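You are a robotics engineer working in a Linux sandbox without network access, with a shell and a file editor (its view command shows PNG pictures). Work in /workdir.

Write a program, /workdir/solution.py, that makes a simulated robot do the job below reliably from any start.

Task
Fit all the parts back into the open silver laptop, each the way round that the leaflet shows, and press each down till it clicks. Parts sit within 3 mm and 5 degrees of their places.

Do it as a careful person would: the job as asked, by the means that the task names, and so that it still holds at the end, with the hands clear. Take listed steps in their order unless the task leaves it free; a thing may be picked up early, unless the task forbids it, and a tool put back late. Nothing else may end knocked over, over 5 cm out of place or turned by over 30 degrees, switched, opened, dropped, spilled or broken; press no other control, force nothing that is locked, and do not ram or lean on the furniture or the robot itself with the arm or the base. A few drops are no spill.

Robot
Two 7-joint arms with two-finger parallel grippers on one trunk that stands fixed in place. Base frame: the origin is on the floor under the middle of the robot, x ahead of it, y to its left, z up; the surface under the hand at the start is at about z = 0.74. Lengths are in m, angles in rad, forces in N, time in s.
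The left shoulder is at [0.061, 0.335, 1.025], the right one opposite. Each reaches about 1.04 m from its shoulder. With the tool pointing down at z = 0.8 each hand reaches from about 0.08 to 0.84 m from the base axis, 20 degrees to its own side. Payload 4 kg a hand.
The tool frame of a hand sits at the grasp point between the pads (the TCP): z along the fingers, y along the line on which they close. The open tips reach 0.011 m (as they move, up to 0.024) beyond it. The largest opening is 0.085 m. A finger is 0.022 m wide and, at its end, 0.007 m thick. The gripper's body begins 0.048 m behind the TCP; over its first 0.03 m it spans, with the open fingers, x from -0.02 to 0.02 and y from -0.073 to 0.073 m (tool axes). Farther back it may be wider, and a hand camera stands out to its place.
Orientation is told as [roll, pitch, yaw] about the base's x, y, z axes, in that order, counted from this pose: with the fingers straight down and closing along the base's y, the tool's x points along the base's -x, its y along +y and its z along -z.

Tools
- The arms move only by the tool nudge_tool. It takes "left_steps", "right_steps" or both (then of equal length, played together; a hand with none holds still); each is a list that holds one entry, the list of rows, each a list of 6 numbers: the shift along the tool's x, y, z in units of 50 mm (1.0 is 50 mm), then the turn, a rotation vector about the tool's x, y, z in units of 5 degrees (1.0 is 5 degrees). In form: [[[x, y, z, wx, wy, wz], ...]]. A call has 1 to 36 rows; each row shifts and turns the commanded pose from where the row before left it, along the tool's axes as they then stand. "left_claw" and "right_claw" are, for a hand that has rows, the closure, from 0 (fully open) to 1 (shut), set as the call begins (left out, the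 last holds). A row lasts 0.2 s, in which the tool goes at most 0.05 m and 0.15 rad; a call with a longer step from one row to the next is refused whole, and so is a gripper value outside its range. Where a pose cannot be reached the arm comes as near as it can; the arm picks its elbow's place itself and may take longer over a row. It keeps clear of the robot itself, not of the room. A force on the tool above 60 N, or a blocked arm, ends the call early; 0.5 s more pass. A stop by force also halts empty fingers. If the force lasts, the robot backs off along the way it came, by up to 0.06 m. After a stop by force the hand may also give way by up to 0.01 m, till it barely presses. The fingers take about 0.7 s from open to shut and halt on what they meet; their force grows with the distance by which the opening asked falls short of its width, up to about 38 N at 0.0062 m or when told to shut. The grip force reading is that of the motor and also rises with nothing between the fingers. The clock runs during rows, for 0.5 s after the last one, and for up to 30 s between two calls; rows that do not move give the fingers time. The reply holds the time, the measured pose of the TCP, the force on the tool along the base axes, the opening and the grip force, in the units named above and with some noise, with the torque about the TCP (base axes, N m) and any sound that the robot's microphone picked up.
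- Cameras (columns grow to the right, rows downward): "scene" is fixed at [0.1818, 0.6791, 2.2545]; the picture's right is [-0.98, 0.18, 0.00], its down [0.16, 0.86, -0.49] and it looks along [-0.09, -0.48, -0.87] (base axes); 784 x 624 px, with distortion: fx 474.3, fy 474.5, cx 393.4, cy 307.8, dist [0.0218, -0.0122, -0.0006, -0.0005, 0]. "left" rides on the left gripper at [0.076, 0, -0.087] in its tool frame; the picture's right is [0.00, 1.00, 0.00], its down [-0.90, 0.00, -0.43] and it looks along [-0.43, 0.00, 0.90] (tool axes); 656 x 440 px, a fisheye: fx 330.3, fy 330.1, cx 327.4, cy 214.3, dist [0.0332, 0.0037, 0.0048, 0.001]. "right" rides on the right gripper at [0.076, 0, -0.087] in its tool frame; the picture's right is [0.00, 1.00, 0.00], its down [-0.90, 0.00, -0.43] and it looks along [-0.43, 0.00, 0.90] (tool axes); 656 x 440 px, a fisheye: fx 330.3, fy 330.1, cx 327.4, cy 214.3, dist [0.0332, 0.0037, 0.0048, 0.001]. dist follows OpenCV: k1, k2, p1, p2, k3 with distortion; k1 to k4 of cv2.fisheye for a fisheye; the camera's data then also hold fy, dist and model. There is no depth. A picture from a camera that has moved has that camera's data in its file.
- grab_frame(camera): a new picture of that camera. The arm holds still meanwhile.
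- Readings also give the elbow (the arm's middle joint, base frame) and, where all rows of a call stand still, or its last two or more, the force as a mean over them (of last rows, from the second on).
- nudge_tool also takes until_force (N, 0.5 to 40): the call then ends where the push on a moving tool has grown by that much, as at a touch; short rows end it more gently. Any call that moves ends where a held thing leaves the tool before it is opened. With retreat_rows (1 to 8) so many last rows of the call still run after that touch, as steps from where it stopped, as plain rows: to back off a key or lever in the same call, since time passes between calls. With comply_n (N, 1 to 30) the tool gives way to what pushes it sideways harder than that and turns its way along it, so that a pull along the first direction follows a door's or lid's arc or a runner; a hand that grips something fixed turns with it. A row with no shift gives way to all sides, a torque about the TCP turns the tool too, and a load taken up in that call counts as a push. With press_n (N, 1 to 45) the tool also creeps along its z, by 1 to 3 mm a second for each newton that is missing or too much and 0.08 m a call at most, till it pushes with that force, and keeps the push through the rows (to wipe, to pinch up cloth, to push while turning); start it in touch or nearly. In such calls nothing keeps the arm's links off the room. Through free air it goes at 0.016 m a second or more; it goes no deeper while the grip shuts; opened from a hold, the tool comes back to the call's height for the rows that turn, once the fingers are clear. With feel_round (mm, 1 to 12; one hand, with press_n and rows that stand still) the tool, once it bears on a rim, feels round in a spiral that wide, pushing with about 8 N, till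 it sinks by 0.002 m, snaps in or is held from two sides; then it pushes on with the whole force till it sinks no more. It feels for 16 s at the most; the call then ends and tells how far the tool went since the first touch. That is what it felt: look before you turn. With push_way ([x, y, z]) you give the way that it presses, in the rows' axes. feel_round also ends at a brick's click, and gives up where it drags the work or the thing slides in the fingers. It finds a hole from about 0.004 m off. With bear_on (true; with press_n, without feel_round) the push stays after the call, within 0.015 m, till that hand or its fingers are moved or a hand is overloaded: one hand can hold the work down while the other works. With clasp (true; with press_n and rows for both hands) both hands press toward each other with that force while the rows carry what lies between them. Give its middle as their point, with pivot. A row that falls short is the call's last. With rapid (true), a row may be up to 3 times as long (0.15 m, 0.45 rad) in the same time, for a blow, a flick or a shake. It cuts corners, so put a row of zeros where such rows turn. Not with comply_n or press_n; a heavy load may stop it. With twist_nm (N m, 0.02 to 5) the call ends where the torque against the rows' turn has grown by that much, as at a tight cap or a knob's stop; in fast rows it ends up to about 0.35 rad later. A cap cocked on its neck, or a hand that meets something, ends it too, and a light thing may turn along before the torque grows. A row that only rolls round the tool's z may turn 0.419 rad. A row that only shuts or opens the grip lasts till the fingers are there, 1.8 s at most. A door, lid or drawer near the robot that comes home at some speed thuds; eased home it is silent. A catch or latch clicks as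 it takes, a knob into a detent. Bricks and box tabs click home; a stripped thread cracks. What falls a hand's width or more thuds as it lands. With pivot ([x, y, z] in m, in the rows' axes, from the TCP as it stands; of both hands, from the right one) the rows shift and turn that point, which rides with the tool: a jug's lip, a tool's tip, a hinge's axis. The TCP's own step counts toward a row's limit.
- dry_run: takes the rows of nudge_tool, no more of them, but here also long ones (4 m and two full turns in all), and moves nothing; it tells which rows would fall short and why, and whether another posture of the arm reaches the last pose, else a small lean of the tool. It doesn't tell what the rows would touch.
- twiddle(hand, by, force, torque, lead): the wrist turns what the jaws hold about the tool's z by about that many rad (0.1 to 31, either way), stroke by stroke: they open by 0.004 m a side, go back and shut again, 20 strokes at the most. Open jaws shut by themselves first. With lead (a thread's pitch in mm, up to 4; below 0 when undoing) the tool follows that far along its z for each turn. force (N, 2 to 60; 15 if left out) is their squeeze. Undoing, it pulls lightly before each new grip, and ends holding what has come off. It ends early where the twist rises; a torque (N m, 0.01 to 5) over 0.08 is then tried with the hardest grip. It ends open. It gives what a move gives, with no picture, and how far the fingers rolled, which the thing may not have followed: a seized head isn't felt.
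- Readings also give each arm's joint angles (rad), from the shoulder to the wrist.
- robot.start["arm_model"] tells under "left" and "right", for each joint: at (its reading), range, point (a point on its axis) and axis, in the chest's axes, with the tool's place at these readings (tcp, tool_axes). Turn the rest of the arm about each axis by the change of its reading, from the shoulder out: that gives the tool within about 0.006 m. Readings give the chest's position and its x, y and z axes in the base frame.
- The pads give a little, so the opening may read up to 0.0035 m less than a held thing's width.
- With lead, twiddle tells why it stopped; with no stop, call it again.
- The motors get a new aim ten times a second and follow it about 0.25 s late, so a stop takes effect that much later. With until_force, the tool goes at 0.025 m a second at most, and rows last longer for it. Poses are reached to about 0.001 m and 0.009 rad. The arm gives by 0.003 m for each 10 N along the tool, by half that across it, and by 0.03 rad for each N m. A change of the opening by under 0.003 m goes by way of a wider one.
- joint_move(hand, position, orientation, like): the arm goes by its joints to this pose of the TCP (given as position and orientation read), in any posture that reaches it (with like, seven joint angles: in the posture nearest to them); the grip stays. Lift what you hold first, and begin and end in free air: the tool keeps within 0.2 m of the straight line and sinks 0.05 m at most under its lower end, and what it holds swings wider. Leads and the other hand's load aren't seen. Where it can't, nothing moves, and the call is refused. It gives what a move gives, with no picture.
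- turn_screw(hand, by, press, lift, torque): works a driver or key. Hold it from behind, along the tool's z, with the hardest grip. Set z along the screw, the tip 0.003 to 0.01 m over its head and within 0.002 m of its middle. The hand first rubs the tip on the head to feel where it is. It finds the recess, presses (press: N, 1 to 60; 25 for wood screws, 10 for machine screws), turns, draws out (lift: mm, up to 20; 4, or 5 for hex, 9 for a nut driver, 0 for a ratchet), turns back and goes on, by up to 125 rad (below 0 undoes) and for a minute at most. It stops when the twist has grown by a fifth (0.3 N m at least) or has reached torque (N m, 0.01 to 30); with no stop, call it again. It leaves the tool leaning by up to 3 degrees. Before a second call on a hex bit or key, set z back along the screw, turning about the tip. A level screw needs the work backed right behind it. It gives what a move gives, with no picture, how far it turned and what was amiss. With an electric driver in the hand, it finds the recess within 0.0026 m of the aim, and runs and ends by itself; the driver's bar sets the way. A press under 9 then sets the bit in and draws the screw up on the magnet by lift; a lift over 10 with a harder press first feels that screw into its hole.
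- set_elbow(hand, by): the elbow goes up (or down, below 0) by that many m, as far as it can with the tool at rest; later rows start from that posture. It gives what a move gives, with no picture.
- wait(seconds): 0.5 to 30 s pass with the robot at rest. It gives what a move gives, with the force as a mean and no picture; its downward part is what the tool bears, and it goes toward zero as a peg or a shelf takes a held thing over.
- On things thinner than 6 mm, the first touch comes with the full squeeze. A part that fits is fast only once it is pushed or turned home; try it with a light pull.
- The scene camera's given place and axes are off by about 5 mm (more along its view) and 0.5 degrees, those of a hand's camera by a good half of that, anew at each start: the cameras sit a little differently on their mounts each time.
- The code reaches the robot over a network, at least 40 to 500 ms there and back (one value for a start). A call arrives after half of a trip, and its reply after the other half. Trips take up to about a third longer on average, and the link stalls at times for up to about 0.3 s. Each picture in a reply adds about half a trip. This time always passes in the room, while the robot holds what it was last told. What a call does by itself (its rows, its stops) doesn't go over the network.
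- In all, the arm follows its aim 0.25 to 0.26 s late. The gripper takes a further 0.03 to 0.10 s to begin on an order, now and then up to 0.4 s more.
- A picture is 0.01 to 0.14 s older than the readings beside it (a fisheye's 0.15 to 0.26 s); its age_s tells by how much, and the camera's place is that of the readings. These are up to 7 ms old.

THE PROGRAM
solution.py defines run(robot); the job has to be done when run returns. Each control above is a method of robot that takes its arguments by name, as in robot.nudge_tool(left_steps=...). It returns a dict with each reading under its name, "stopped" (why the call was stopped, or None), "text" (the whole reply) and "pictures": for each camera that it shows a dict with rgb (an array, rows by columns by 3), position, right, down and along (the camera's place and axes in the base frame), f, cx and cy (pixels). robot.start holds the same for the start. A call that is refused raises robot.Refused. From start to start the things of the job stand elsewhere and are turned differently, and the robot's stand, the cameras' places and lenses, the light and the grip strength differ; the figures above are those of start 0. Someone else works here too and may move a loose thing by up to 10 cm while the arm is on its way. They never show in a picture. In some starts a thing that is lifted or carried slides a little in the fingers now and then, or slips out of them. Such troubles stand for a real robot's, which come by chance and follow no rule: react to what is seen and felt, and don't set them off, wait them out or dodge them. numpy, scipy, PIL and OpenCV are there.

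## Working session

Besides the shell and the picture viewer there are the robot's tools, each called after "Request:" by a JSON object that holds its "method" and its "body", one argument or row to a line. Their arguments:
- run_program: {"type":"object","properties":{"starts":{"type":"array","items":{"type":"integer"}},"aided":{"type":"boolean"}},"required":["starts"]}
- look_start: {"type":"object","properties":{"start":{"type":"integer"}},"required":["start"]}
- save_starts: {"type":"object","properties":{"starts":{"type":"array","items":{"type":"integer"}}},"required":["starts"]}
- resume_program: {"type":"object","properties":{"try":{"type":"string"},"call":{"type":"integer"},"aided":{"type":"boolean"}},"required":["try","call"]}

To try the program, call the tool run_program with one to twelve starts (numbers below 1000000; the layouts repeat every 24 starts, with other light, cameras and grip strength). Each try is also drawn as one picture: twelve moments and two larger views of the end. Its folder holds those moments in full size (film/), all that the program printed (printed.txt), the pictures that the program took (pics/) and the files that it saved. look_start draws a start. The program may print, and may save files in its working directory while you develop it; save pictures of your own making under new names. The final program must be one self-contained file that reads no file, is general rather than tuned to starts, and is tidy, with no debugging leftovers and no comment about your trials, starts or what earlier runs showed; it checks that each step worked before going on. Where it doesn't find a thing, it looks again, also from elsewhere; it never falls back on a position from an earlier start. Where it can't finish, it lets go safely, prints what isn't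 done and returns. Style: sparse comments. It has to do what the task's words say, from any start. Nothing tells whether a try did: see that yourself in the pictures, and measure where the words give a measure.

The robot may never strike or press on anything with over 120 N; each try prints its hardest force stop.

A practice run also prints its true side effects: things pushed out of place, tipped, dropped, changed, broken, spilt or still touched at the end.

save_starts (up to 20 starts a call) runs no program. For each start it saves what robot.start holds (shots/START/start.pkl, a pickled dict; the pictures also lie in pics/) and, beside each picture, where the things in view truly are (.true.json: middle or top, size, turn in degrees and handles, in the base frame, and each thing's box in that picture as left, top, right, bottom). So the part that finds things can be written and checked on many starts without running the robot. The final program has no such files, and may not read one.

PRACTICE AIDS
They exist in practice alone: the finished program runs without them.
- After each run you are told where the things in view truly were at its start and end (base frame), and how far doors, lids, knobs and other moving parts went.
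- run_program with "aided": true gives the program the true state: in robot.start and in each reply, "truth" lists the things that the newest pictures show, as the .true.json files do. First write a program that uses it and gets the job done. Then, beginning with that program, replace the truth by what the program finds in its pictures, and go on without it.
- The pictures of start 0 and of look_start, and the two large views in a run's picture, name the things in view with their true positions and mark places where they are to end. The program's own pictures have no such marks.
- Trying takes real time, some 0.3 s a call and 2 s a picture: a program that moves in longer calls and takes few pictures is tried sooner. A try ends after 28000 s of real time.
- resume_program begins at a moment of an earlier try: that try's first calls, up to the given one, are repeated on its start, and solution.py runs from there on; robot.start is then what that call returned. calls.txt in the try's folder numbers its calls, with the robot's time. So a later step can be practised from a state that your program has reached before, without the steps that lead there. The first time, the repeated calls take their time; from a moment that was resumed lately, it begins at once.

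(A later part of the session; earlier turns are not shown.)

View /workdir/pics/a.png

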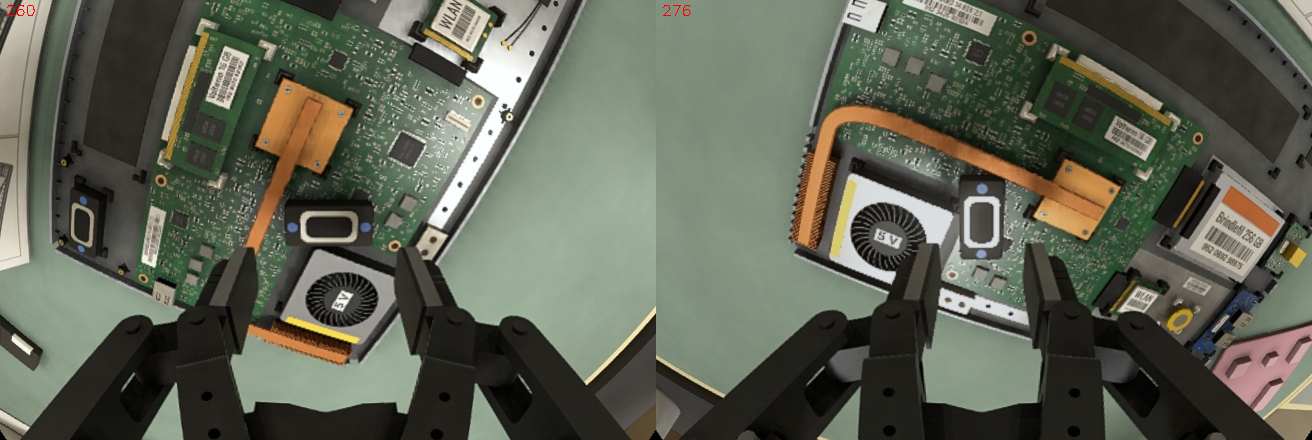

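```bash
cd /workdir && cat dev/res.py; echo ----; head -5 dev/res_.py; sed -n 250,262p runs/035_start8/calls.txt | cut -c1-150
```

```text
_ST=%r
def _prep(self):
    st=_pk.load(open(_ST,'rb')) if isinstance(_ST,str) else _pk.loads(_ST); sc=self.scene
    sc.laptop,sc.leaflet,sc.bare=st['laptop'],st['leaflet'],st['bare']; sc.cells=top_view([],sc.CENTRE,sc.REACH,sc.CELL_SIZE)[0]
    for p,q in zip(sc.parts,st['parts']): p.place,p.last_seen,p.bay=q
    for a,(m,b,aim) in zip(self.arms,st['arms']): a.mount[:]=m; a.balance=b; a.aim=aim
Job.prepare=_prep
_init=Job.__init__
def _ji(self,robot):
    v=Arm.view; Arm.view=lambda s,p:None; robot.start['pictures']=dict(left=0,right=0); robot.start.setdefault('arm_model',_AM); _init(self,robot); Arm.view=v
Job.__init__=_ji
_AM=%r
_inst=Job.install
Job.install=lambda self,part:None if part.bay else _inst(self,part)
----
_ST=b'\x80\x04\x95\xdf\xaa\x00\x00\x00\x00\x00\x00}\x94(\x8c\x01n\x94K2\x8c\x06laptop\x94\x8c\x16numpy._core.multiarray\x94\x8c\x0c_reconstruct\x94\x93\x94\x8c\x05numpy\x94\x8c\x07ndarray\x94\x93\x94K\x00\x85\x94C\x01b\x94\x87\x94R\x94(K\x01K\x04K\x04\x86\x94h\x06\x8c\x05dtype\x94\x93\x94\x8c\x02f8\x94\x89\x88\x87\x94R\x94(K\x03\x8c\x01<\x94NNNJ\xff\xff\xff\xffJ\xff\xff\xff\xffK\x00t\x94b\x89C\x80\xcc\xbd\x05\xecp\xfe\xef?\xf1\xa9]\x16\xda\xf9\x93?\x17\xfe\x12\xd5{J\xe7\xbe\xe2\x99\x19\xabo5\xe0?\xe63\xb6\x16\xda\xf9\x93\xbf\xfe\xf6\r\xecp\xfe\xef?p\x86\x7foz\xa4\xbc\xbecA\xffR\xc9\xca\xc1\xbf\xa1#\x17\x12x7\xe7>\xb3\xb5$\x18\xcd"\xc0>\xdaR\xf7\xff\xff\xff\xef?\xbel\xfb\xbd\x18\xae\xe7?\x00\x00\x00\x00\x00\x00\x00\x00\x00\x00\x00\x00\x00\x00\x00\x00\x00\x00\x00\x00\x00\x00\x00\x00\x00\x00\x00\x00\x00\x00\xf0?\x94t\x94b\x8c\x07leaflet\x94h\x05h\x08K\x00\x85\x94h\n\x87\x94R\x94(K\x01K\x04K\x04\x86\x94h\x12\x89C\x80\xae\xebK\xae\x0f\xfa\xef?\x96w4V\xfa}\xa3?SA\xc7\xce\xcc\x0f\xe0\xbe\xf6\xa2W\x86b\x80\xe9?\x99\x93BW\xfa}\xa3\xbfvc<\xae\x0f\xfa\xef?"F\x90\xec\xd0d\xf1\xbewQ\xba\xc2\x1e\x03\xcc\xbf?\x11\xb6\xf2\x8ds\xdd>$\xa23s\xdb\xaf\xf1>^\x0f\xe9\xff\xff\xff\xef?\x86\xabc\xec\x14\xae\xe7?\x00\x00\x00\x00\x00\x00\x00\x00\x00\x00\x00\x00\x00\x00\x00\x00\x00\x00\x00\x00\x00\x00\x00\x00\x00\x00\x00\x00\x00\x00\xf0?\x94t\x94b\x8c\x04bare\x94h\x05h\x08K\x00\x85\x94h\n\x87\x94R\x94(K\x01K\xf1K\xa9\x86\x94h\x0f\x8c\x02b1\x94\x89\x88\x87\x94R\x94(K\x03\x8c\x01|\x94NNNJ\xff\xff\xff\xffJ\xff\xff\xff\xffK\x00t\x94b\x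89B\x19\x9f\x00\x00\x00\x00\x00\x00\x00\x00\x00\x01\x01\x01\x01\x01\x01\x01\x01\x01\x01\x01\x01\x01\x01\x01\x01\x01\x01\x01\x01\x01\x01\x01\x01\x01\x01\x01\x01\x01\x01\x01\x01\x01\x01\x01\x01\x01\x01\x01\x01\x01\x01\x01\x01\x01\x01\x01\x01\x01\x01\x01\x01\x01\x01\x01\x01\x01\x01\x01\x01\x01\x01\x01\x01\x01\x01\x01\x01\x01\x01\x01\x01\x01\x01\x01\x01\x01\x01\x01\x01\x01\x01\x01\x01\x01\x01\x01\x01\x01\x01\x01\x01\x01\x01\x01\x01\x01\x01\x01\x01\x01\x01\x01\x01\x01\x01\x01\x01\x01\x01\x01\x01\x01\x01\x01\x01\x01\x01\x01\x01\x01\x01\x01\x01\x01\x01\x01\x01\x01\x01\x01\x01\x01\x01\x01\x01\x01\x01\x01\x01\x01\x01\x01\x01\x01\x01\x01\x01\x01\x01\x00\x00\x00\x00\x00\x00\x00\x00\x00\x00\x00\x00\x00\x00\x00\x00\x00\x00\x00\x01\x01\x01\x01\x01\x01\x01\x01\x01\x01\x01\x01\x01\x01\x01\x01\x01\x01\x01\x01\x01\x01\x01\x01\x01\x01\x01\x01\x01\x01\x01\x01\x01\x01\x01\x01\x01\x01\x01\x01\x01\x01\x01\x01\x01\x01\x01\x01\x01\x01\x01\x01\x01\x01\x01\x01\x01\x01\x01\x01\x01\x01\x01\x01\x01\x01\x01\x01\x01\x01\x01\x01\x01\x01\x01\x01\x01\x01\x01\x01\x01\x01\x01\x01\x01\x01\x01\x01\x01\x01\x01\x01\x01\x01\x01\x01\x01\x01\x01\x01\x01\x01\x01\x01\x01\x01\x01\x01\x01\x01\x01\x01\x01\x01\x01\x01\x01\x01\x01\x01\x01\x01\x01\x01\x01\x01\x01\x01\x01\x01\x01\x01\x01\x01\x01\x01\x01\x01\x01\x01\x01\x01\x01\x01\x01\x01\x01\x01\x01\x01\x00\x00\x00\x00\x00\x00\x00\x00\x00\x00\x00\x00\x00\x00\x00\x00\x00\x00\x00\x01\x01\x01\x01\x01\x01\x01\x01\x01\x01\x01\x01\x01\x01\x01\x01\x01\x01\x01\x01\x01\x01\x01\x01\x01\x01\x01\x01\x01\x01\x01\x01\x01\x01\x01\x01\x01\x01\x01\x01\x01\x01\x01\x01\x01\x01\x01\x01\x01\x01\x01\x01\x01\x01\x01\x01\x01\x01\x01\x01\x01\x01\x01\x01\x01\x01\x01\x01\x01\x01\x01\x01\x01\x01\x01\x01\x01\x01\x01\x01\x01\x01\x01\x01\x01\x01\x01\x01\x01\x01\x01\x01\x01\x01\x01\x01\x01\x01\x01\x01\x01\x01\x01\x01\x01\x01\x01\x01\x01\x01\x01\x01\x01\x01\x01\x01\x01\x01\x01\x01\x01\x01\x01\x01\x01\x01\x01\x01\x01\x01\x01\x01\x01\x01\x01\x01\x01\x01\x01\x01\x01\x01\x01\x01\x01\x01\x01\x01\x01\x01\x00\x00\x00\x00\x00\x00\x00\x00\x00\x00\x00\x00\x00\x00\x00\x00\x00\x00\x00\x01\x01\x01\x01\x01\x01\x01\x01\x01\x01\x01\x01\x01\x01\x01\x01\x01\x01\x01\x01\x01\x01\x01\x01\x01\x01\x01\x01\x01\x01\x01\x01\x01\x01\x01\x01\x01\x01\x01\x01\x01\x01\x01\x01\x01\x01\x01\x01\x01\x01\x01\x01\x01\x01\x01\x01\x01\x01\x01\x01\x01\x01\x01\x01\x01\x01\x01\x01\x01\x01\x01\x01\x01\x01\x01\x01\x01\x01\x01\x01\x01\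x01\x01\x01\x01\x01\x01\x01\x01\x01\x01\x01\x01\x01\x01\x01\x01\x01\x01\x01\x01\x01\x01\x01\x01\x01\x01\x01\x01\x01\x01\x01\x01\x01\x01\x01\x01\x01\x01\x01\x01\x01\x01\x01\x01\x01\x01\x01\x01\x01\x01\x01\x01\x01\x01\x01\x01\x01\x01\x01\x01\x01\x01\x01\x01\x01\x01\x01\x01\x00\x00\x00\x00\x00\x00\x00\x00\x00\x00\x00\x00\x00\x00\x00\x00\x00\x00\x00\x00\x01\x01\x01\x01\x01\x01\x01\x01\x01\x01\x01\x01\x01\x01\x01\x01\x01\x01\x01\x01\x01\x01\x01\x01\x01\x01\x01\x01\x01\x01\x01\x01\x01\x01\x01\x01\x01\x01\x01\x01\x01\x01\x01\x01\x01\x01\x01\x01\x01\x01\x01\x01\x01\x01\x01\x01\x01\x01\x01\x01\x01\x01\x01\x01\x01\x01\x01\x01\x01\x01\x01\x01\x01\x01\x01\x01\x01\x01\x01\x01\x01\x01\x01\x01\x01\x01\x01\x01\x01\x01\x01\x01\x01\x01\x01\x01\x01\x01\x01\x01\x01\x01\x01\x01\x01\x01\x01\x01\x01\x01\x01\x01\x01\x01\x01\x01\x01\x01\x01\x01\x01\x01\x01\x01\x01\x01\x01\x01\x01\x01\x01\x01\x01\x01\x01\x01\x01\x01\x01\x01\x01\x01\x01\x01\x01\x01\x01\x01\x01\x01\x01\x01\x00\x00\x00\x00\x00\x00\x00\x00\x00\x00\x00\x00\x00\x00\x00\x00\x00\x01\x01\x01\x01\x01\x01\x01\x01\x01\x01\x01\x01\x01\x01\x01\x01\x01\x01\x01\x01\x01\x01\x01\x01\x01\x01\x01\x01\x01\x01\x01\x01\x01\x01\x01\x01\x01\x01\x01\x01\x01\x01\x01\x01\x01\x01\x01\x01\x01\x01\x01\x01\x01\x01\x01\x01\x01\x01\x01\x01\x01\x01\x01\x01\x01\x01\x01\x01\x01\x01\x01\x01\x01\x01\x01\x01\x01\x01\x01\x01\x01\x01\x01\x01\x01\x01\x01\x01\x01\x01\x01\x01\x01\x01\x01\x01\x01\x01\x01\x01\x01\x01\x01\x01\x01\x01\x01\x01\x01\x01\x01\x01\x01\x01\x01\x01\x01\x01\x01\x01\x01\x01\x01\x01\x01\x01\x01\x01\x01\x01\x01\x01\x01\x01\x01\x01\x01\x01\x01\x01\x01\x01\x01\x01\x01\x01\x01\x01\x01\x01\x01\x01\x00\x00\x00\x00\x00\x00\x00\x00\x00\x00\x00\x00\x00\x00\x00\x00\x00\x01\x01\x01\x01\x01\x01\x01\x01\x01\x01\x01\x01\x01\x01\x01\x01\x01\x01\x01\x01\x01\x01\x01\x01\x01\x01\x01\x01\x01\x01\x01\x01\x01\x01\x01\x01\x01\x01\x01\x01\x01\x01\x01\x01\x01\x01\x01\x01\x01\x01\x01\x01\x01\x01\x01\x01\x01\x01\x01\x01\x01\x01\x01\x01\x01\x01\x01\x01\x01\x01\x01\x01\x01\x01\x01\x01\x01\x01\x01\x01\x01\x01\x01\x01\x01\x01\x01\x01\x01\x01\x01\x01\x01\x01\x01\x01\x01\x01\x01\x01\x01\x01\x01\x01\x01\x01\x01\x01\x01\x01\x01\x01\x01\x01\x01\x01\x01\x01\x01\x01\x01\x01\x01\x01\x01\x01\x01\x01\x01\x01\x01\x01\x01\x01\x01\x01\x01\x01\x01\x01\x01\x01\x01\x01\x01\x01\x01\x01\x01\x01\x01\x01\x00\x00\x00\x00\x00\x00\x00\x00\x00\x00\x00\x00\x00\x00\x00\x00\x00\x01\x01\x01\x01\x01\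x01\x01\x01\x01\x01\x01\x01\x01\x01\x01\x01\x01\x01\x01\x01\x01\x01\x01\x01\x01\x01\x01\x01\x01\x01\x01\x01\x01\x01\x01\x01\x01\x01\x01\x01\x01\x01\x01\x01\x01\x01\x01\x01\x01\x01\x01\x01\x01\x01\x01\x01\x01\x01\x01\x01\x01\x01\x01\x01\x01\x01\x01\x01\x01\x01\x01\x01\x01\x01\x01\x01\x01\x01\x01\x01\x01\x01\x01\x01\x01\x01\x01\x01\x01\x01\x01\x01\x01\x01\x01\x01\x01\x01\x01\x01\x01\x01\x01\x01\x01\x01\x01\x01\x01\x01\x01\x01\x01\x01\x01\x01\x01\x01\x01\x01\x01\x01\x01\x01\x01\x01\x01\x01\x01\x01\x01\x01\x01\x01\x01\x01\x01\x01\x01\x01\x01\x01\x01\x01\x01\x01\x01\x01\x01\x01\x01\x01\x00\x00\x00\x00\x00\x00\x00\x00\x00\x00\x00\x00\x00\x00\x00\x00\x00\x01\x01\x01\x01\x01\x01\x01\x01\x01\x01\x01\x01\x01\x01\x01\x01\x01\x01\x01\x01\x01\x01\x01\x01\x01\x01\x01\x01\x01\x01\x01\x01\x01\x01\x01\x01\x01\x01\x01\x01\x01\x01\x01\x01\x01\x01\x01\x01\x01\x01\x01\x01\x01\x01\x01\x01\x01\x01\x01\x01\x01\x01\x01\x01\x01\x01\x01\x01\x01\x01\x01\x01\x01\x01\x01\x01\x01\x01\x01\x01\x01\x01\x01\x01\x01\x01\x01\x01\x01\x01\x01\x01\x01\x01\x01\x01\x01\x01\x01\x01\x01\x01\x01\x01\x01\x01\x01\x01\x01\x01\x01\x01\x01\x01\x01\x01\x01\x01\x01\x01\x01\x01\x01\x01\x01\x01\x01\x01\x01\x01\x01\x01\x01\x01\x01\x01\x01\x01\x01\x01\x01\x01\x01\x01\x01\x01\x01\x01\x01\x01\x01\x01\x00\x00\x00\x00\x00\x00\x00\x00\x00\x00\x00\x00\x00\x00\x00\x00\x00\x01\x01\x01\x01\x01\x01\x01\x01\x01\x01\x01\x01\x01\x01\x01\x01\x01\x01\x01\x01\x01\x01\x01\x01\x01\x01\x01\x01\x01\x01\x01\x01\x01\x01\x01\x01\x01\x01\x01\x01\x01\x01\x01\x01\x01\x01\x01\x01\x01\x01\x01\x01\x01\x01\x01\x01\x01\x01\x01\x01\x01\x01\x01\x01\x01\x01\x01\x01\x01\x01\x01\x01\x01\x01\x01\x01\x01\x01\x01\x01\x01\x01\x01\x01\x01\x01\x01\x01\x01\x01\x01\x01\x01\x01\x01\x01\x01\x01\x01\x01\x01\x01\x01\x01\x01\x01\x01\x01\x01\x01\x01\x01\x01\x01\x01\x01\x01\x01\x01\x01\x01\x01\x01\x01\x01\x01\x01\x01\x01\x01\x01\x01\x01\x01\x01\x01\x01\x01\x01\x01\x01\x01\x01\x01\x01\x01\x01\x01\x01\x01\x01\x01\x00\x00\x00\x00\x00\x00\x00\x00\x00\x00\x00\x00\x00\x00\x00\x00\x00\x01\x01\x01\x01\x01\x01\x01\x01\x01\x01\x01\x01\x01\x01\x01\x01\x01\x01\x01\x01\x01\x01\x01\x01\x01\x01\x01\x01\x01\x01\x01\x01\x01\x01\x01\x01\x01\x01\x01\x01\x01\x01\x01\x01\x01\x01\x01\x01\x01\x01\x01\x01\x01\x01\x01\x01\x01\x01\x01\x01\x01\x01\x01\x01\x01\x01\x01\x01\x01\x01\x01\x01\x01\x01\x01\x01\x01\x01\x01\x01\x01\x01\x01\x01\x01\x01\x01\x01\x01\x01\x01\x01\x01\x01\x01\x01\x01\x01\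x01\x01\x01\x01\x01\x01\x01\x01\x01\x01\x01\x01\x01\x01\x01\x01\x01\x01\x01\x01\x01\x01\x01\x01\x01\x01\x01\x01\x01\x01\x01\x01\x01\x01\x01\x01\x01\x01\x01\x01\x01\x01\x01\x01\x01\x01\x01\x01\x01\x01\x01\x01\x01\x01\x00\x00\x00\x00\x00\x00\x00\x00\x00\x00\x00\x00\x00\x00\x00\x00\x00\x01\x01\x01\x01\x01\x01\x01\x01\x01\x01\x01\x01\x01\x01\x01\x01\x01\x01\x01\x01\x01\x01\x01\x01\x01\x01\x01\x01\x01\x01\x01\x01\x01\x01\x01\x01\x01\x01\x01\x01\x01\x01\x01\x01\x01\x01\x01\x01\x01\x01\x01\x01\x01\x01\x01\x01\x01\x01\x01\x01\x01\x01\x01\x01\x01\x01\x01\x01\x01\x01\x01\x01\x01\x01\x01\x01\x01\x01\x01\x01\x01\x01\x01\x01\x01\x01\x01\x01\x01\x01\x01\x01\x01\x01\x01\x01\x01\x01\x01\x01\x01\x01\x01\x01\x01\x01\x01\x01\x01\x01\x01\x01\x01\x01\x01\x01\x01\x01\x01\x01\x01\x01\x01\x01\x01\x01\x01\x01\x01\x01\x01\x01\x01\x01\x01\x01\x01\x01\x01\x01\x01\x01\x01\x01\x01\x01\x01\x01\x01\x01\x01\x01\x00\x00\x00\x00\x00\x00\x00\x00\x00\x00\x00\x00\x00\x00\x00\x00\x00\x01\x01\x01\x01\x01\x01\x01\x01\x01\x01\x01\x01\x01\x01\x01\x01\x01\x01\x01\x01\x01\x01\x01\x01\x01\x01\x01\x01\x01\x01\x01\x01\x01\x01\x01\x01\x01\x01\x01\x01\x01\x01\x01\x01\x01\x01\x01\x01\x01\x01\x01\x01\x01\x01\x01\x01\x01\x01\x01\x01\x01\x01\x01\x01\x01\x01\x01\x01\x01\x01\x01\x01\x01\x01\x01\x01\x01\x01\x01\x01\x01\x01\x01\x01\x01\x01\x01\x01\x01\x01\x01\x01\x01\x01\x01\x01\x01\x01\x01\x01\x01\x01\x01\x01\x01\x01\x01\x01\x01\x01\x01\x01\x01\x01\x01\x01\x01\x01\x01\x01\x01\x01\x01\x01\x01\x01\x01\x01\x01\x01\x01\x01\x01\x01\x01\x01\x01\x01\x01\x01\x01\x01\x01\x01\x01\x01\x01\x01\x01\x01\x01\x01\x00\x00\x00\x00\x00\x00\x00\x00\x00\x00\x00\x00\x00\x00\x00\x00\x00\x01\x01\x01\x01\x01\x01\x01\x01\x01\x01\x01\x01\x01\x01\x01\x01\x01\x01\x01\x01\x01\x01\x01\x01\x01\x01\x01\x01\x01\x01\x01\x01\x01\x01\x01\x01\x01\x01\x01\x01\x01\x01\x01\x01\x01\x01\x01\x01\x01\x01\x01\x01\x01\x01\x01\x01\x01\x01\x01\x01\x01\x01\x01\x01\x01\x01\x01\x01\x01\x01\x01\x01\x01\x01\x01\x01\x01\x01\x01\x01\x01\x01\x01\x01\x01\x01\x01\x01\x01\x01\x01\x01\x01\x01\x01\x01\x01\x01\x01\x01\x01\x01\x01\x01\x01\x01\x01\x01\x01\x01\x01\x01\x01\x01\x01\x01\x01\x01\x01\x01\x01\x01\x01\x01\x01\x01\x01\x01\x01\x01\x01\x01\x01\x01\x01\x01\x01\x01\x01\x01\x01\x01\x01\x01\x01\x01\x01\x01\x01\x01\x01\x01\x00\x00\x00\x00\x00\x00\x00\x00\x00\x00\x00\x00\x00\x00\x00\x00\x00\x01\x01\x01\x01\x01\x01\x01\x01\x01\x01\x01\x01\x01\x01\x01\x01\x01\x01\x01\x01\x01\x01\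x01\x01\x01\x01\x01\x01\x01\x01\x01\x01\x01\x01\x01\x01\x01\x01\x01\x01\x01\x01\x01\x01\x01\x01\x01\x01\x01\x01\x01\x01\x01\x01\x01\x01\x01\x01\x01\x01\x01\x01\x01\x01\x01\x01\x01\x01\x01\x01\x01\x01\x01\x01\x01\x01\x01\x01\x01\x01\x01\x01\x01\x01\x01\x01\x01\x01\x01\x01\x01\x01\x01\x01\x01\x01\x01\x01\x01\x01\x01\x01\x01\x01\x01\x01\x01\x01\x01\x01\x01\x01\x01\x01\x01\x01\x01\x01\x01\x01\x01\x01\x01\x01\x01\x01\x01\x01\x01\x01\x01\x01\x01\x01\x01\x01\x01\x01\x01\x01\x01\x01\x01\x01\x01\x01\x01\x01\x01\x01\x01\x01\x00\x00\x00\x00\x00\x00\x00\x00\x00\x00\x00\x00\x00\x00\x00\x00\x00\x01\x01\x01\x01\x01\x01\x01\x01\x01\x01\x01\x01\x01\x01\x01\x01\x01\x01\x01\x01\x01\x01\x01\x01\x01\x01\x01\x01\x01\x01\x01\x01\x01\x01\x01\x01\x01\x01\x01\x01\x01\x01\x01\x01\x01\x01\x01\x01\x01\x01\x01\x01\x01\x01\x01\x01\x01\x01\x01\x01\x01\x01\x01\x01\x01\x01\x01\x01\x01\x01\x01\x01\x01\x01\x01\x01\x01\x01\x01\x01\x01\x01\x01\x01\x01\x01\x01\x01\x01\x01\x01\x01\x01\x01\x01\x01\x01\x01\x01\x01\x01\x01\x01\x01\x01\x01\x01\x01\x01\x01\x01\x01\x01\x01\x01\x01\x01\x01\x01\x01\x01\x01\x01\x01\x01\x01\x01\x01\x01\x01\x01\x01\x01\x01\x01\x01\x01\x01\x01\x01\x01\x01\x01\x01\x01\x01\x01\x01\x01\x01\x01\x01\x00\x00\x00\x00\x00\x00\x00\x00\x00\x00\x00\x00\x00\x00\x00\x00\x00\x01\x01\x01\x01\x01\x01\x01\x01\x01\x01\x01\x01\x01\x01\x01\x01\x01\x01\x01\x01\x01\x01\x01\x01\x01\x01\x01\x01\x01\x01\x01\x01\x01\x01\x01\x01\x01\x01\x01\x01\x01\x01\x01\x01\x01\x01\x01\x01\x01\x01\x01\x01\x01\x01\x01\x01\x01\x01\x01\x01\x01\x01\x01\x01\x01\x01\x01\x01\x01\x01\x01\x01\x01\x01\x01\x01\x01\x01\x01\x01\x01\x01\x01\x01\x01\x01\x01\x01\x01\x01\x01\x01\x01\x01\x01\x01\x01\x01\x01\x01\x01\x01\x01\x01\x01\x01\x01\x01\x01\x01\x01\x01\x01\x01\x01\x01\x01\x01\x01\x01\x01\x01\x01\x01\x01\x01\x01\x01\x01\x01\x01\x01\x01\x01\x01\x01\x01\x01\x01\x01\x01\x01\x01\x01\x01\x01\x01\x01\x01\x01\x01\x01\x00\x00\x00\x00\x00\x00\x00\x00\x00\x00\x00\x00\x00\x00\x00\x00\x00\x01\x01\x01\x01\x01\x01\x01\x01\x01\x01\x01\x01\x01\x01\x01\x01\x01\x01\x01\x01\x01\x01\x01\x01\x01\x01\x01\x01\x01\x01\x01\x01\x01\x01\x01\x01\x01\x01\x01\x01\x01\x01\x01\x01\x01\x01\x01\x01\x01\x01\x01\x01\x01\x01\x01\x01\x01\x01\x01\x01\x01\x01\x01\x01\x01\x01\x01\x01\x01\x01\x01\x01\x01\x01\x01\x01\x01\x01\x01\x01\x01\x01\x01\x01\x01\x01\x01\x01\x01\x01\x01\x01\x01\x01\x01\x01\x01\x01\x01\x01\x01\x01\x01\x01\x01\x01\x01\x01\x01\x01\x01\x01\x01\x01\x01\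x01\x01\x01\x01\x01\x01\x01\x01\x01\x01\x01\x01\x01\x01\x01\x01\x01\x01\x01\x01\x01\x01\x01\x01\x01\x01\x01\x01\x01\x01\x01\x01\x01\x01\x01\x01\x01\x00\x00\x00\x00\x00\x00\x00\x00\x00\x00\x00\x00\x00\x00\x00\x00\x00\x01\x01\x01\x01\x01\x01\x01\x01\x01\x01\x01\x01\x01\x01\x01\x01\x01\x01\x01\x01\x01\x01\x01\x01\x01\x01\x01\x01\x01\x01\x01\x01\x01\x01\x01\x01\x01\x01\x01\x01\x01\x01\x01\x01\x01\x01\x01\x01\x01\x01\x01\x01\x01\x01\x01\x01\x01\x01\x01\x01\x01\x01\x01\x01\x01\x01\x01\x01\x01\x01\x01\x01\x01\x01\x01\x01\x01\x01\x01\x01\x01\x01\x01\x01\x01\x01\x01\x01\x01\x01\x01\x01\x01\x01\x01\x01\x01\x01\x01\x01\x01\x01\x01\x01\x01\x01\x01\x01\x01\x01\x01\x01\x01\x01\x01\x01\x01\x01\x01\x01\x01\x01\x01\x01\x01\x01\x01\x01\x01\x01\x01\< truncated 143262 characters >0\x00\x00\x00\x00\x00\x00\x00\x00\x00\x00\x00\x00\x00\x00\x00\x00\x00\x00\x00\x00\x00\x00\x00\x00\x00\x00\x00\x00\x00\x00\x00\x00\x00\x00\x00\x00\x00\x00\x00\x00\x00\x00\x00\x00\x00\x00\x00\x00\x00\x00\x00\x01\x01\x01\x01\x01\x01\x01\x01\x01\x01\x01\x01\x01\x01\x01\x01\x01\x01\x01\x01\x01\x01\x01\x01\x01\x01\x01\x01\x01\x01\x01\x01\x01\x01\x01\x01\x01\x01\x01\x01\x01\x01\x01\x01\x01\x01\x01\x01\x01\x01\x01\x01\x01\x01\x01\x01\x01\x01\x01\x01\x01\x01\x01\x01\x01\x01\x01\x01\x01\x01\x01\x01\x01\x01\x01\x01\x01\x01\x01\x01\x01\x01\x01\x01\x01\x01\x01\x01\x01\x01\x01\x01\x01\x01\x01\x01\x01\x01\x01\x01\x01\x01\x01\x01\x01\x01\x01\x01\x01\x01\x01\x01\x01\x01\x01\x01\x01\x00\x00\x00\x00\x00\x00\x00\x01\x01\x00\x00\x00\x00\x00\x00\x00\x00\x00\x00\x00\x00\x00\x00\x00\x00\x00\x00\x00\x00\x00\x00\x00\x00\x00\x00\x00\x00\x00\x00\x00\x00\x00\x00\x00\x00\x00\x00\x00\x00\x00\x00\x00\x01\x01\x01\x01\x01\x01\x01\x01\x01\x01\x01\x01\x01\x01\x01\x01\x01\x01\x01\x01\x01\x01\x01\x01\x01\x01\x01\x01\x01\x01\x01\x01\x01\x01\x01\x01\x01\x01\x01\x01\x01\x01\x01\x01\x01\x01\x01\x01\x01\x01\x01\x01\x01\x01\x01\x01\x01\x01\x01\x01\x01\x01\x01\x01\x01\x01\x01\x01\x01\x01\x01\x01\x01\x01\x01\x01\x01\x01\x01\x01\x01\x01\x01\x01\x01\x01\x01\x01\x01\x01\x01\x01\x01\x01\x01\x01\x01\x01\x01\x01\x01\x01\x01\x01\x01\x01\x01\x01\x01\x01\x01\x01\x01\x01\x01\x01\x01\x00\x00\x00\x00\x00\x00\x00\x01\x01\x00\x00\x00\x00\x00\x00\x00\x00\x00\x00\x00\x00\x00\x00\x00\x00\x00\x00\x00\x00\x00\x00\x00\x00\x00\x00\x00\x00\x00\x00\x00\x00\x00\x00\x00\x00\x00\x00\x00\x00\x00\x00\x00\x01\x01\x01\x01\x01\x01\x01\x01\x01\x01\x01\x01\x01\x01\x01\x01\x01\x01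\x01\x01\x01\x01\x01\x01\x01\x01\x01\x01\x01\x01\x01\x01\x01\x01\x01\x01\x01\x01\x01\x01\x01\x01\x01\x01\x01\x01\x01\x01\x01\x01\x01\x01\x01\x01\x01\x01\x01\x01\x01\x01\x01\x01\x01\x01\x01\x01\x01\x01\x01\x01\x01\x01\x01\x01\x01\x01\x01\x01\x01\x01\x01\x01\x01\x01\x01\x01\x01\x01\x01\x01\x01\x01\x01\x01\x01\x01\x01\x01\x01\x01\x01\x01\x01\x01\x01\x01\x01\x01\x01\x01\x01\x01\x01\x01\x01\x01\x00\x00\x00\x00\x00\x00\x00\x00\x00\x01\x00\x00\x00\x00\x00\x00\x00\x00\x00\x00\x00\x00\x00\x00\x00\x00\x00\x00\x00\x00\x00\x00\x00\x00\x00\x00\x00\x00\x00\x00\x00\x00\x00\x00\x00\x00\x00\x00\x00\x00\x00\x00\x00\x01\x01\x01\x01\x01\x01\x01\x01\x01\x01\x01\x01\x01\x01\x01\x01\x01\x01\x01\x01\x01\x01\x01\x01\x01\x01\x01\x01\x01\x01\x01\x01\x01\x01\x01\x01\x01\x01\x01\x01\x01\x01\x01\x01\x01\x01\x01\x01\x01\x01\x01\x01\x01\x01\x01\x01\x01\x01\x01\x01\x01\x01\x01\x01\x01\x01\x01\x01\x01\x01\x01\x01\x01\x01\x01\x01\x01\x01\x01\x01\x01\x01\x01\x01\x01\x01\x01\x01\x01\x01\x01\x01\x01\x01\x01\x01\x01\x01\x01\x01\x01\x01\x01\x01\x01\x01\x01\x01\x01\x01\x01\x01\x01\x01\x01\x01\x00\x00\x00\x00\x00\x01\x01\x01\x01\x00\x00\x00\x00\x00\x00\x00\x00\x00\x00\x00\x00\x00\x00\x00\x00\x00\x00\x00\x00\x00\x00\x00\x00\x00\x00\x00\x00\x00\x00\x00\x00\x00\x00\x00\x00\x00\x00\x00\x00\x00\x00\x00\x00\x01\x01\x01\x01\x01\x01\x01\x01\x01\x01\x01\x01\x01\x01\x01\x01\x01\x01\x01\x01\x01\x01\x01\x01\x01\x01\x01\x01\x01\x01\x01\x01\x01\x01\x01\x01\x01\x01\x01\x01\x01\x01\x01\x01\x01\x01\x01\x01\x01\x01\x01\x01\x01\x01\x01\x01\x01\x01\x01\x01\x01\x01\x01\x01\x01\x01\x01\x01\x01\x01\x01\x01\x01\x01\x01\x01\x01\x01\x00\x01\x00\x00\x00\x00\x00\x00\x00\x00\x00\x00\x00\x00\x00\x00\x00\x00\x00\x00\x01\x01\x01\x01\x01\x01\x01\x01\x01\x01\x01\x01\x01\x01\x01\x01\x01\x01\x00\x00\x00\x00\x00\x01\x01\x01\x01\x00\x00\x00\x00\x00\x00\x00\x00\x00\x00\x00\x00\x00\x00\x00\x00\x00\x00\x00\x00\x00\x00\x00\x00\x00\x00\x00\x00\x00\x00\x00\x00\x00\x00\x00\x00\x00\x00\x00\x00\x00\x00\x00\x00\x01\x01\x01\x01\x01\x01\x01\x01\x01\x01\x01\x01\x01\x01\x01\x01\x01\x01\x01\x01\x01\x01\x01\x01\x01\x01\x01\x01\x01\x01\x01\x01\x01\x01\x01\x01\x01\x01\x01\x01\x01\x01\x01\x01\x01\x01\x01\x01\x01\x01\x01\x01\x01\x01\x01\x01\x01\x01\x00\x00\x00\x00\x00\x00\x00\x00\x00\x00\x00\x00\x00\x00\x00\x00\x00\x00\x00\x00\x00\x00\x00\x00\x00\x00\x00\x00\x00\x00\x00\x00\x00\x00\x00\x00\x00\x00\x00\x00\x00\x01\x01\x01\x01\x01\x01\x01\x01\x01\x01\x01\x01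\x01\x01\x01\x01\x01\x00\x00\x00\x00\x00\x01\x01\x00\x00\x00\x00\x00\x00\x00\x00\x00\x00\x00\x00\x00\x00\x00\x00\x00\x00\x00\x00\x00\x00\x00\x00\x00\x00\x00\x00\x00\x00\x00\x00\x00\x00\x00\x00\x00\x00\x00\x00\x00\x00\x00\x00\x00\x00\x01\x01\x01\x01\x01\x01\x01\x01\x01\x01\x01\x01\x01\x01\x01\x01\x01\x01\x01\x01\x01\x01\x01\x01\x01\x01\x01\x01\x01\x01\x01\x01\x01\x01\x01\x01\x01\x01\x01\x01\x01\x01\x01\x01\x01\x01\x01\x01\x01\x01\x01\x01\x01\x01\x01\x01\x01\x01\x00\x00\x00\x00\x00\x00\x00\x00\x00\x00\x00\x00\x00\x00\x00\x00\x00\x00\x00\x00\x00\x00\x00\x00\x00\x00\x00\x00\x00\x00\x00\x00\x00\x00\x00\x00\x00\x00\x00\x00\x00\x01\x01\x01\x01\x01\x01\x01\x01\x01\x01\x01\x01\x01\x01\x01\x01\x01\x00\x00\x00\x00\x00\x01\x01\x00\x00\x00\x00\x00\x00\x00\x00\x00\x00\x00\x00\x00\x00\x00\x00\x00\x00\x00\x00\x00\x00\x00\x00\x00\x00\x00\x00\x00\x00\x00\x00\x00\x00\x00\x00\x00\x00\x00\x00\x00\x00\x00\x00\x00\x00\x01\x01\x01\x01\x01\x01\x01\x01\x01\x01\x01\x01\x01\x01\x01\x01\x01\x01\x01\x01\x01\x01\x01\x01\x01\x01\x01\x01\x01\x01\x01\x01\x01\x01\x01\x01\x01\x01\x01\x01\x01\x01\x01\x01\x01\x01\x01\x01\x01\x01\x01\x01\x01\x01\x01\x01\x01\x01\x00\x00\x00\x00\x00\x00\x00\x00\x00\x00\x00\x00\x00\x00\x00\x00\x00\x00\x00\x00\x00\x00\x00\x00\x00\x00\x00\x00\x00\x00\x00\x00\x00\x00\x00\x00\x00\x00\x00\x00\x00\x01\x01\x01\x01\x01\x01\x01\x01\x01\x01\x01\x01\x01\x01\x01\x01\x01\x01\x00\x00\x00\x00\x01\x01\x00\x00\x00\x00\x00\x00\x00\x00\x00\x00\x00\x00\x00\x00\x00\x00\x00\x00\x00\x00\x00\x00\x00\x00\x00\x00\x00\x00\x00\x00\x00\x00\x00\x00\x00\x00\x00\x00\x00\x00\x00\x00\x00\x00\x00\x00\x01\x01\x01\x01\x01\x01\x01\x01\x01\x01\x01\x01\x01\x01\x01\x01\x01\x01\x01\x01\x01\x01\x01\x01\x01\x01\x01\x01\x01\x01\x01\x01\x01\x01\x01\x01\x01\x01\x01\x01\x01\x01\x01\x01\x01\x01\x01\x01\x01\x01\x01\x01\x01\x01\x01\x01\x01\x01\x00\x00\x00\x00\x00\x00\x00\x00\x00\x00\x00\x00\x00\x00\x00\x00\x00\x00\x00\x00\x00\x00\x00\x00\x00\x00\x00\x00\x00\x00\x00\x00\x00\x00\x00\x00\x00\x00\x00\x00\x00\x01\x01\x01\x01\x01\x01\x01\x01\x01\x01\x01\x01\x01\x01\x01\x01\x01\x01\x00\x00\x00\x00\x01\x01\x00\x00\x00\x00\x00\x00\x00\x00\x00\x00\x00\x00\x00\x00\x00\x00\x00\x00\x00\x00\x00\x00\x00\x00\x00\x00\x00\x00\x00\x00\x00\x00\x00\x00\x00\x00\x00\x00\x00\x00\x00\x00\x00\x00\x00\x00\x01\x01\x01\x01\x01\x01\x01\x01\x01\x01\x01\x01\x01\x01\x01\x01\x01\x01\x01\x01\x01\x01\x01\x01\x01\x01\x01\x01\x01\x01\x01\x01\x01\x01\x01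\x01\x01\x01\x01\x01\x01\x01\x01\x01\x01\x01\x01\x01\x01\x01\x01\x01\x01\x01\x01\x01\x01\x01\x00\x00\x00\x00\x00\x00\x00\x00\x00\x00\x00\x00\x00\x00\x00\x00\x00\x00\x00\x00\x00\x00\x00\x00\x00\x00\x00\x00\x00\x00\x00\x00\x00\x00\x00\x00\x00\x00\x00\x00\x00\x01\x01\x01\x01\x01\x01\x01\x01\x01\x01\x01\x01\x01\x01\x01\x01\x01\x01\x00\x00\x00\x00\x00\x01\x01\x00\x00\x00\x00\x00\x00\x00\x00\x00\x00\x00\x00\x00\x00\x00\x00\x00\x00\x00\x00\x00\x00\x00\x00\x00\x00\x00\x00\x00\x00\x00\x00\x00\x00\x00\x00\x00\x94t\x94b\x8c\x05parts\x94]\x94(h\x05h\x08K\x00\x85\x94h\n\x87\x94R\x94(K\x01K\x04K\x04\x86\x94h\x12\x89C\x80\xa3\xb2g5\x88\xfe\xef?\x94_\x01\x8blb\x93?\xadC&C\x90S\xe3\xbePk\xc5\x89\xd1*\xd9?\xe7k\xcd\x8alb\x93\xbf\xedom5\x88\xfe\xef?E,\x89\x80\xb4\xf0\xb6>\xa2\x02\t\xc9:8\xcb\xbf\xaa\xd0\xb0\xc7\x92`\xe3>\'\\\xa7Rc\x02\xb4\xbe\x11\t\xfa\xff\xff\xff\xef?fC\xc4\xd0\xbe\x05\xe8?\x00\x00\x00\x00\x00\x00\x00\x00\x00\x00\x00\x00\x00\x00\x00\x00\x00\x00\x00\x00\x00\x00\x00\x00\x00\x00\x00\x00\x00\x00\xf0?\x94t\x94bh.J\x90\xff\xff\xffJ\xb4\xff\xff\xffG@%ffffff\x87\x94\x87\x94h\x05h\x08K\x00\x85\x94h\n\x87\x94R\x94(K\x01K\x04K\x04\x86\x94h\x12\x89C\x80\xcc\xbd\x05\xecp\xfe\xef?\xf1\xa9]\x16\xda\xf9\x93?\x17\xfe\x12\xd5{J\xe7\xbe|\x9c&\xaa\x8a\xb0\xda?\xe63\xb6\x16\xda\xf9\x93\xbf\xfe\xf6\r\xecp\xfe\xef?p\x86\x7foz\xa4\xbc\xbe\xa7re\xb6\xd39\xc8\xbf\xa1#\x17\x12x7\xe7>\xb3\xb5$\x18\xcd"\xc0>\xdaR\xf7\xff\xff\xff\xef?\xe6r\x99\xe5\xb0%\xe8?\x00\x00\x00\x00\x00\x00\x00\x00\x00\x00\x00\x00\x00\x00\x00\x00\x00\x00\x00\x00\x00\x00\x00\x00\x00\x00\x00\x00\x00\x00\xf0?\x94t\x94bh6G\xc0V \x00\x00\x00\x00\x00J\xcc\xff\xff\xffG@-333333\x87\x94\x87\x94h\x05h\x08K\x00\x85\x94h\n\x87\x94R\x94(K\x01K\x04K\x04\x86\x94h\x12\x89C\x80\x1f\x15R\x1f\xb2\x81\xd5\xbf.\xe9\xaa\x11\x9d#\xee?\x18\x87XQO\xa6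;>\x9f\xc4\x9e\xfb6a\xdf?&\xe9\xaa\x11\x9d#\xee\xbf\x1f\x15R\x1f\xb2\x81\xd5\xbf\xba\x18m\x9ce\x96f>\x82\x93\xb0\x89\xc21\xd6\xbf\xbb#y\xe6uof>\xea~\xcfh%WA>\xf8\xff\xff\xff\xff\xff\xef?\x81,\xd7\x98\xc4 \xe8?\x00\x00\x00\x00\x00\x00\x00\x00\x00\x00\x00\x00\x00\x00\x00\x00\x00\x00\x00\x00\x00\x00\x00\x00\x00\x00\x00\x00\x00\x00\xf0?\x94t\x94bh>N\x87\x94h\x05h\x08K\x00\x85\x94h\n\x87\x94R\x94(K\x01K\x04K\x04\x86\x94h\x12\x89C\x80P\x06nt\xff\xff\xdf?)\xa7\xa2\x10{\xb6\xeb\xbf.\xa4\xb9\x97\x85\x95h\xbeK\xd9\xc4\x1b\xba"\xe2?+\xa7\xa2\x10{\xb6\xeb?f\x06nt\xff\xff\xdf?Mj\x04\xac\xfe\xf4S\xbe\xa9=9\x19\xf4\xb0\xd9\xbf=u\x14\x1b\x05\xefd>.~\x16\x16\x1aM`\xbe\xf5\xff\xff\xff\xff\xff\xef?\x8c\xfbm|\x14\xae\xe7?\x00\x00\x00\x00\x00\x00\x00\x00\x00\x00\x00\x00\x00\x00\x00\x00\x00\x00\x00\x00\x00\x00\x00\x00\x00\x00\x00\x00\x00\x00\xf0?\x94t\x94bhEN\x87\x94h\x05h\x08K\x00\x85\x94h\n\x87\x94R\x94(K\x01K\x04K\x04\x86\x94h\x12\x89C\x80A$\xaa\x19\x17\xf6\xd2\xbf\x7f\x15.\xa46\x90\xee?\x15H\x7f\xd7\xddPn>K\x8c\xa2\xd5f\xa2\xe2?E\x15.\xa46\x90\xee\xbf\x80#\xaa\x19\x17\xf6\xd2\xbf\x9e\xc6\x02"p\xdf\x83\xbe+\xbbm<\x95\xb2\xd6\xbf\x02\x9c\xdc|4\xbc\x80\xbeP\x99\xd8\xeb\xba@z\xbe\x8f\xff\xff\xff\xff\xff\xef?_z0|\x14\xae\xe7?\x00\x00\x00\x00\x00\x00\x00\x00\x00\x00\x00\x00\x00\x00\x00\x00\x00\x00\x00\x00\x00\x00\x00\x00\x00\x00\x00\x00\x00\x00\xf0?\x94t\x94bhLN\x87\x94h\x05h\x08K\x00\x85\x94h\n\x87\x94R\x94(K\x01K\x04K\x04\x86\x94h\x12\x89C\x80\r`\x8d\xbc\x90\xb9\xd4\xbf\xa6\xe1^l\x96F\xee?2=\x14+#\x00|>jB\xeb+Rk\xe1?\xda\xe1^l\x96F\xee\xbf\xd0_\x8d\xbc\x90\xb9\xd4\xbf\xfb\x91q4v\xf1i\xbe\x00\x1cX"\xef\xde\xdc\xbf\x84\xa8j.\x8e\xa4I\xbeR_\xaf\xaf;\xb1~\xbe\xc4\xff\xff\xff\xff\xff\xef?\xde\xe9[\x9a\xc4 \xe8?\x00\x00\x00\x00\x00\x00\x00\x00\x00\x00\x00\x00\x00\x00\x00\x00\x00\x00\x00\x00\x00\x00\x00\x00\x00\x00\x00\x00\x00\x00\xf0?\x94t\x94bhSN\x87\x94h\x05h\x08K\x00\x85\x94h\n\x87\x94R\x94(K\x01K\x04K\x04\x86\x94h\x12\x89C\x80\x90\x9f@B\rB\xd5\xbf5\xd2\xcd\xb7\xe4.\xee?\xf2X\xfc\xa6\xfa9t\xbe\xe7w|9\xd0\xc8\xdd?\x1e\xd2\xcd\xb7\xe4.\xee\xbf\xf7\x9f@B\rB\xd5\xbf(\xc4\xfe\xb4~\tv\xbe\x03\x83\x80b\xb7\x13\xdb\xbfE\xfc\x0b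,\x18\x81{\xbe6M\xb0\xeeE\x84g>\xc8\xff\xff\xff\xff\xff\xef?b\xa1\x7f\x9b\xc4 \xe8?\x00\x00\x00\x00\x00\x00\x00\x00\x00\x00\x00\x00\x00\x00\x00\x00\x00\x00\x00\x00\x00\x00\x00\x00\x00\x00\x00\x00\x00\x00\xf0?\x94t\x94bhZN\x87\x94h\x05h\x08K\x00\x85\x94h\n\x87\x94R\x94(K\x01K\x04K\x04\x86\x94h\x12\x89C\x80\xcd\x08T\x0e\xc5o\xe1\xbf\n\xae\xe2\x9e\x08\xd5\xea\xbf\xfc\x80L\xa01Ut\xbe6D\t\xbaT\xea\xe5?\x0c\xab\xe2\x9e\x08\xd5\xea?(\x08T\x0e\xc5o\xe1\xbfa\xac\x1fI\xcd\x86\x9b>&0\x9fn\xdb\x17\xd5\xbfT\x93\xf0A\xd9\xd9\x99\xbe\xf3\xf0\xd9\xe29y\x85>\xf0\xfc\xff\xff\xff\xff\xef?\x94\x91\x7f\x7f\x14\xae\xe7?\x00\x00\x00\x00\x00\x00\x00\x00\x00\x00\x00\x00\x00\x00\x00\x00\x00\x00\x00\x00\x00\x00\x00\x00\x00\x00\x00\x00\x00\x00\xf0?\x94t\x94bhaN\x87\x94h\x05h\x08K\x00\x85\x94h\n\x87\x94R\x94(K\x01K\x04K\x04\x86\x94h\x12\x89C\x80\xc8\x12L\xca\x7f\xa6\xef?&\x9d\xddv\x85\xde\xc2\xbf\x15\x9e/\xe5^\xe9\\\xbe\xf3B\xb0U\xd6\x91\xdb?\x1a\x9d\xddv\x85\xde\xc2?\xcc\x12L\xca\x7f\xa6\xef?\xe5%(8\x8d\xf0O\xbe[\xfe>N\xb7\x8a\x9e?\x06\xf3x./\xf3^>\xa7\x1bI\xbb\x0f\x11G>\xfc\xff\xff\xff\xff\xff\xef?\xa3p\xed{\x14\xae\xe7?\x00\x00\x00\x00\x00\x00\x00\x00\x00\x00\x00\x00\x00\x00\x00\x00\x00\x00\x00\x00\x00\x00\x00\x00\x00\x00\x00\x00\x00\x00\xf0?\x94t\x94bhhN\x87\x94h\x05h\x08K\x00\x85\x94h\n\x87\x94R\x94(K\x01K\x04K\x04\x86\x94h\x12\x89C\x80*8\x9eJI)\xd3?\x1f\xba.!:\x88\xee\xbf\xef\x85\xe7\x0e28l\xbeuk\x03\xa7\xc3q\xe0?,\xba.!:\x88\xee?78\x9eJI)\xd3?S\xd4<\'R <\xbe\x04fk\xfb\x17[\xcf?\xd6\x02h\xb9H\x9bW>ZO\x18\\Y\xdfi\xbe\xf3\xff\xff\xff\xff\xff\xef?f9\xcd{\x14\xae\xe7?\x00\x00\x00\x00\x00\x00\x00\x00\x00\x00\x00\x00\x00\x00\x00\x00\x00\x00\x00\x00\x00\x00\x00\x00\x00\x00\x00\x00\x00\x00\xf0?\x94t\x94bhoN\x87\x94h\x05h\x08K\x00\x85\x94h\n\x87\x94R\x94(K\x01K\x04K\x04\x86\x94h\x12\x89C\x80\xc4L\xd0\x82\xb8[\xce\xbf\xce\x11\xbdMB\x16\xef\xbfP\xce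]\xc9\'\xd2\x85>O\xe0D\x00\xbaq\xec?>\x12\xbdMB\x16\xef?nM\xd0\x82\xb8[\xce\xbf\xee*\xc3\xf1\x82\x05F\xbe\x91\xbfu\x14\xd3\x12\xbf?\x0cU\xcb\xd0\xba\x0cj>|\x08?\x173\xdf\x84>\x88\xff\xff\xff\xff\xff\xef?}\x93p\x85\x14\xae\xe7?\x00\x00\x00\x00\x00\x00\x00\x00\x00\x00\x00\x00\x00\x00\x00\x00\x00\x00\x00\x00\x00\x00\x00\x00\x00\x00\x00\x00\x00\x00\xf0?\x94t\x94bhvN\x87\x94e\x8c\x04arms\x94]\x94(h\x05h\x08K\x00\x85\x94h\n\x87\x94R\x94(K\x01K\x06\x85\x94h\x12\x89C0\x94\xa6m,\x8e\x87Y\xbf\x14[(\xc3\xea\xe69?\xff\x07T\xb9zY^?\xe3\xde\x8b\x1cPRr\xbf\xa2g\xc0"\x91\x93|?,]\xfb\xa7y\xe3o?\x94t\x94bh\x05h\x08K\x00\x85\x94h\n\x87\x94R\x94(K\x01K\x03\x85\x94h\x0f\x8c\x02f4\x94\x89\x88\x87\x94R\x94(K\x03h\x13NNNJ\xff\xff\xff\xffJ\xff\xff\xff\xffK\x00t\x94b\x89C\x0cc\xa2l?\xf7\x03w?\xe0\xa4x?\x94t\x94bh\x05h\x08K\x00\x85\x94h\n\x87\x94R\x94(K\x01K\x04K\x04\x86\x94h\x12\x89C\x80\x9b3D\x17\xcf\xfe\xef\xbf\xc7\xb7~\xa8\x04v\x91\xbf\x17\xfe\x12\xd5{J\xe7\xbe\x10\x93\xcf*\xf9\xc3\xda?A\x9c\xd6\xa8\x04v\x91?\x85nL\x17\xcf\xfe\xef\xbfm\x86\x7foz\xa4\xbc\xbeG\xc5\xc4:0\xdc\xc3\xbfp\xcaa\xe4\xfc9\xe7\xbe\xd2t%z\xc7\xd0\xbf\xbe\xdaR\xf7\xff\xff\xff\xef?4\x16\xd4\xee\xdc\x1f\xea?\x00\x00\x00\x00\x00\x00\x00\x00\x00\x00\x00\x00\x00\x00\x00\x00\x00\x00\x00\x00\x00\x00\x00\x00\x00\x00\x00\x00\x00\x00\xf0?\x94t\x94b\x87\x94h\x05h\x08K\x00\x85\x94h\n\x87\x94R\x94(K\x01K\x06\x85\x94h\x12\x89C0\xc0\x06\x9d\xa8U\x1ec?\xf07q\x1d:\xe7\x15\xbf[\xa9p\x97\xae\xfef\xbf\xb7Q\x10h\x06Hi\xbf\x04,,o\xeb^e\xbf{\x95\xea0\x9b*\\\xbf\x94t\x94bh\x05h\x08K\x00\x85\x94h\n\x87\x94R\x94(K\x01K\x03\x85\x94h\x89\x89C\x0c\xe0\x84\x91?\xea\xa4\x98?\xaf\x10\x9f?\x94t\x94bh\x05h\x08K\x00\x85\x94h\n\x87\x94R\x94(K\x01K\x04K\x04\x86\x94h\x12\x89C\x80\xa7\xf9\xc5O\xd5\x1b\xb2?\x8bm,\x9bz\xeb\xef?\x00\x00\x00\x00\x00\x00\x00\x00R\xb8\x1e\x85\xebQ\xd8?\x8bm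,\x9bz\xeb\xef\xbf\xa7\xf9\xc5O\xd5\x1b\xb2?\x00\x00\x00\x00\x00\x00\x00\x00)\\\x8f\xc2\xf5(\xdc\xbf\x00\x00\x00\x00\x00\x00\x00\x00\x00\x00\x00\x00\x00\x00\x00\x00\x00\x00\x00\x00\x00\x00\xf0?\\\x8f\xc2\xf5(\\\xef?\x00\x00\x00\x00\x00\x00\x00\x00\x00\x00\x00\x00\x00\x00\x00\x00\x00\x00\x00\x00\x00\x00\x00\x00\x00\x00\x00\x00\x00\x00\xf0?\x94t\x94b\x87\x94eu.'
def _prep(self):
    st=_pk.load(open(_ST,'rb')) if isinstance(_ST,str) else _pk.loads(_ST); sc=self.scene
    sc.laptop,sc.leaflet,sc.bare=st['laptop'],st['leaflet'],st['bare']; sc.cells=top_view([],sc.CENTRE,sc.REACH,sc.CELL_SIZE)[0]
    for p,q in zip(sc.parts,st['parts']): p.place,p.last_seen,p.bay=q
250 541.6 s nudge_tool
251 542.4 s nudge_tool
252 543.3 s nudge_tool
253 544.3 s nudge_tool
254 545.8 s nudge_tool
255 547.5 s nudge_tool
256 548.7 s nudge_tool
257 549.9 s nudge_tool
258 550.0 s grab_frame
259 558.8 s nudge_tool
260 558.9 s grab_frame
261 561.0 s nudge_tool
262 561.1 s grab_frame
```

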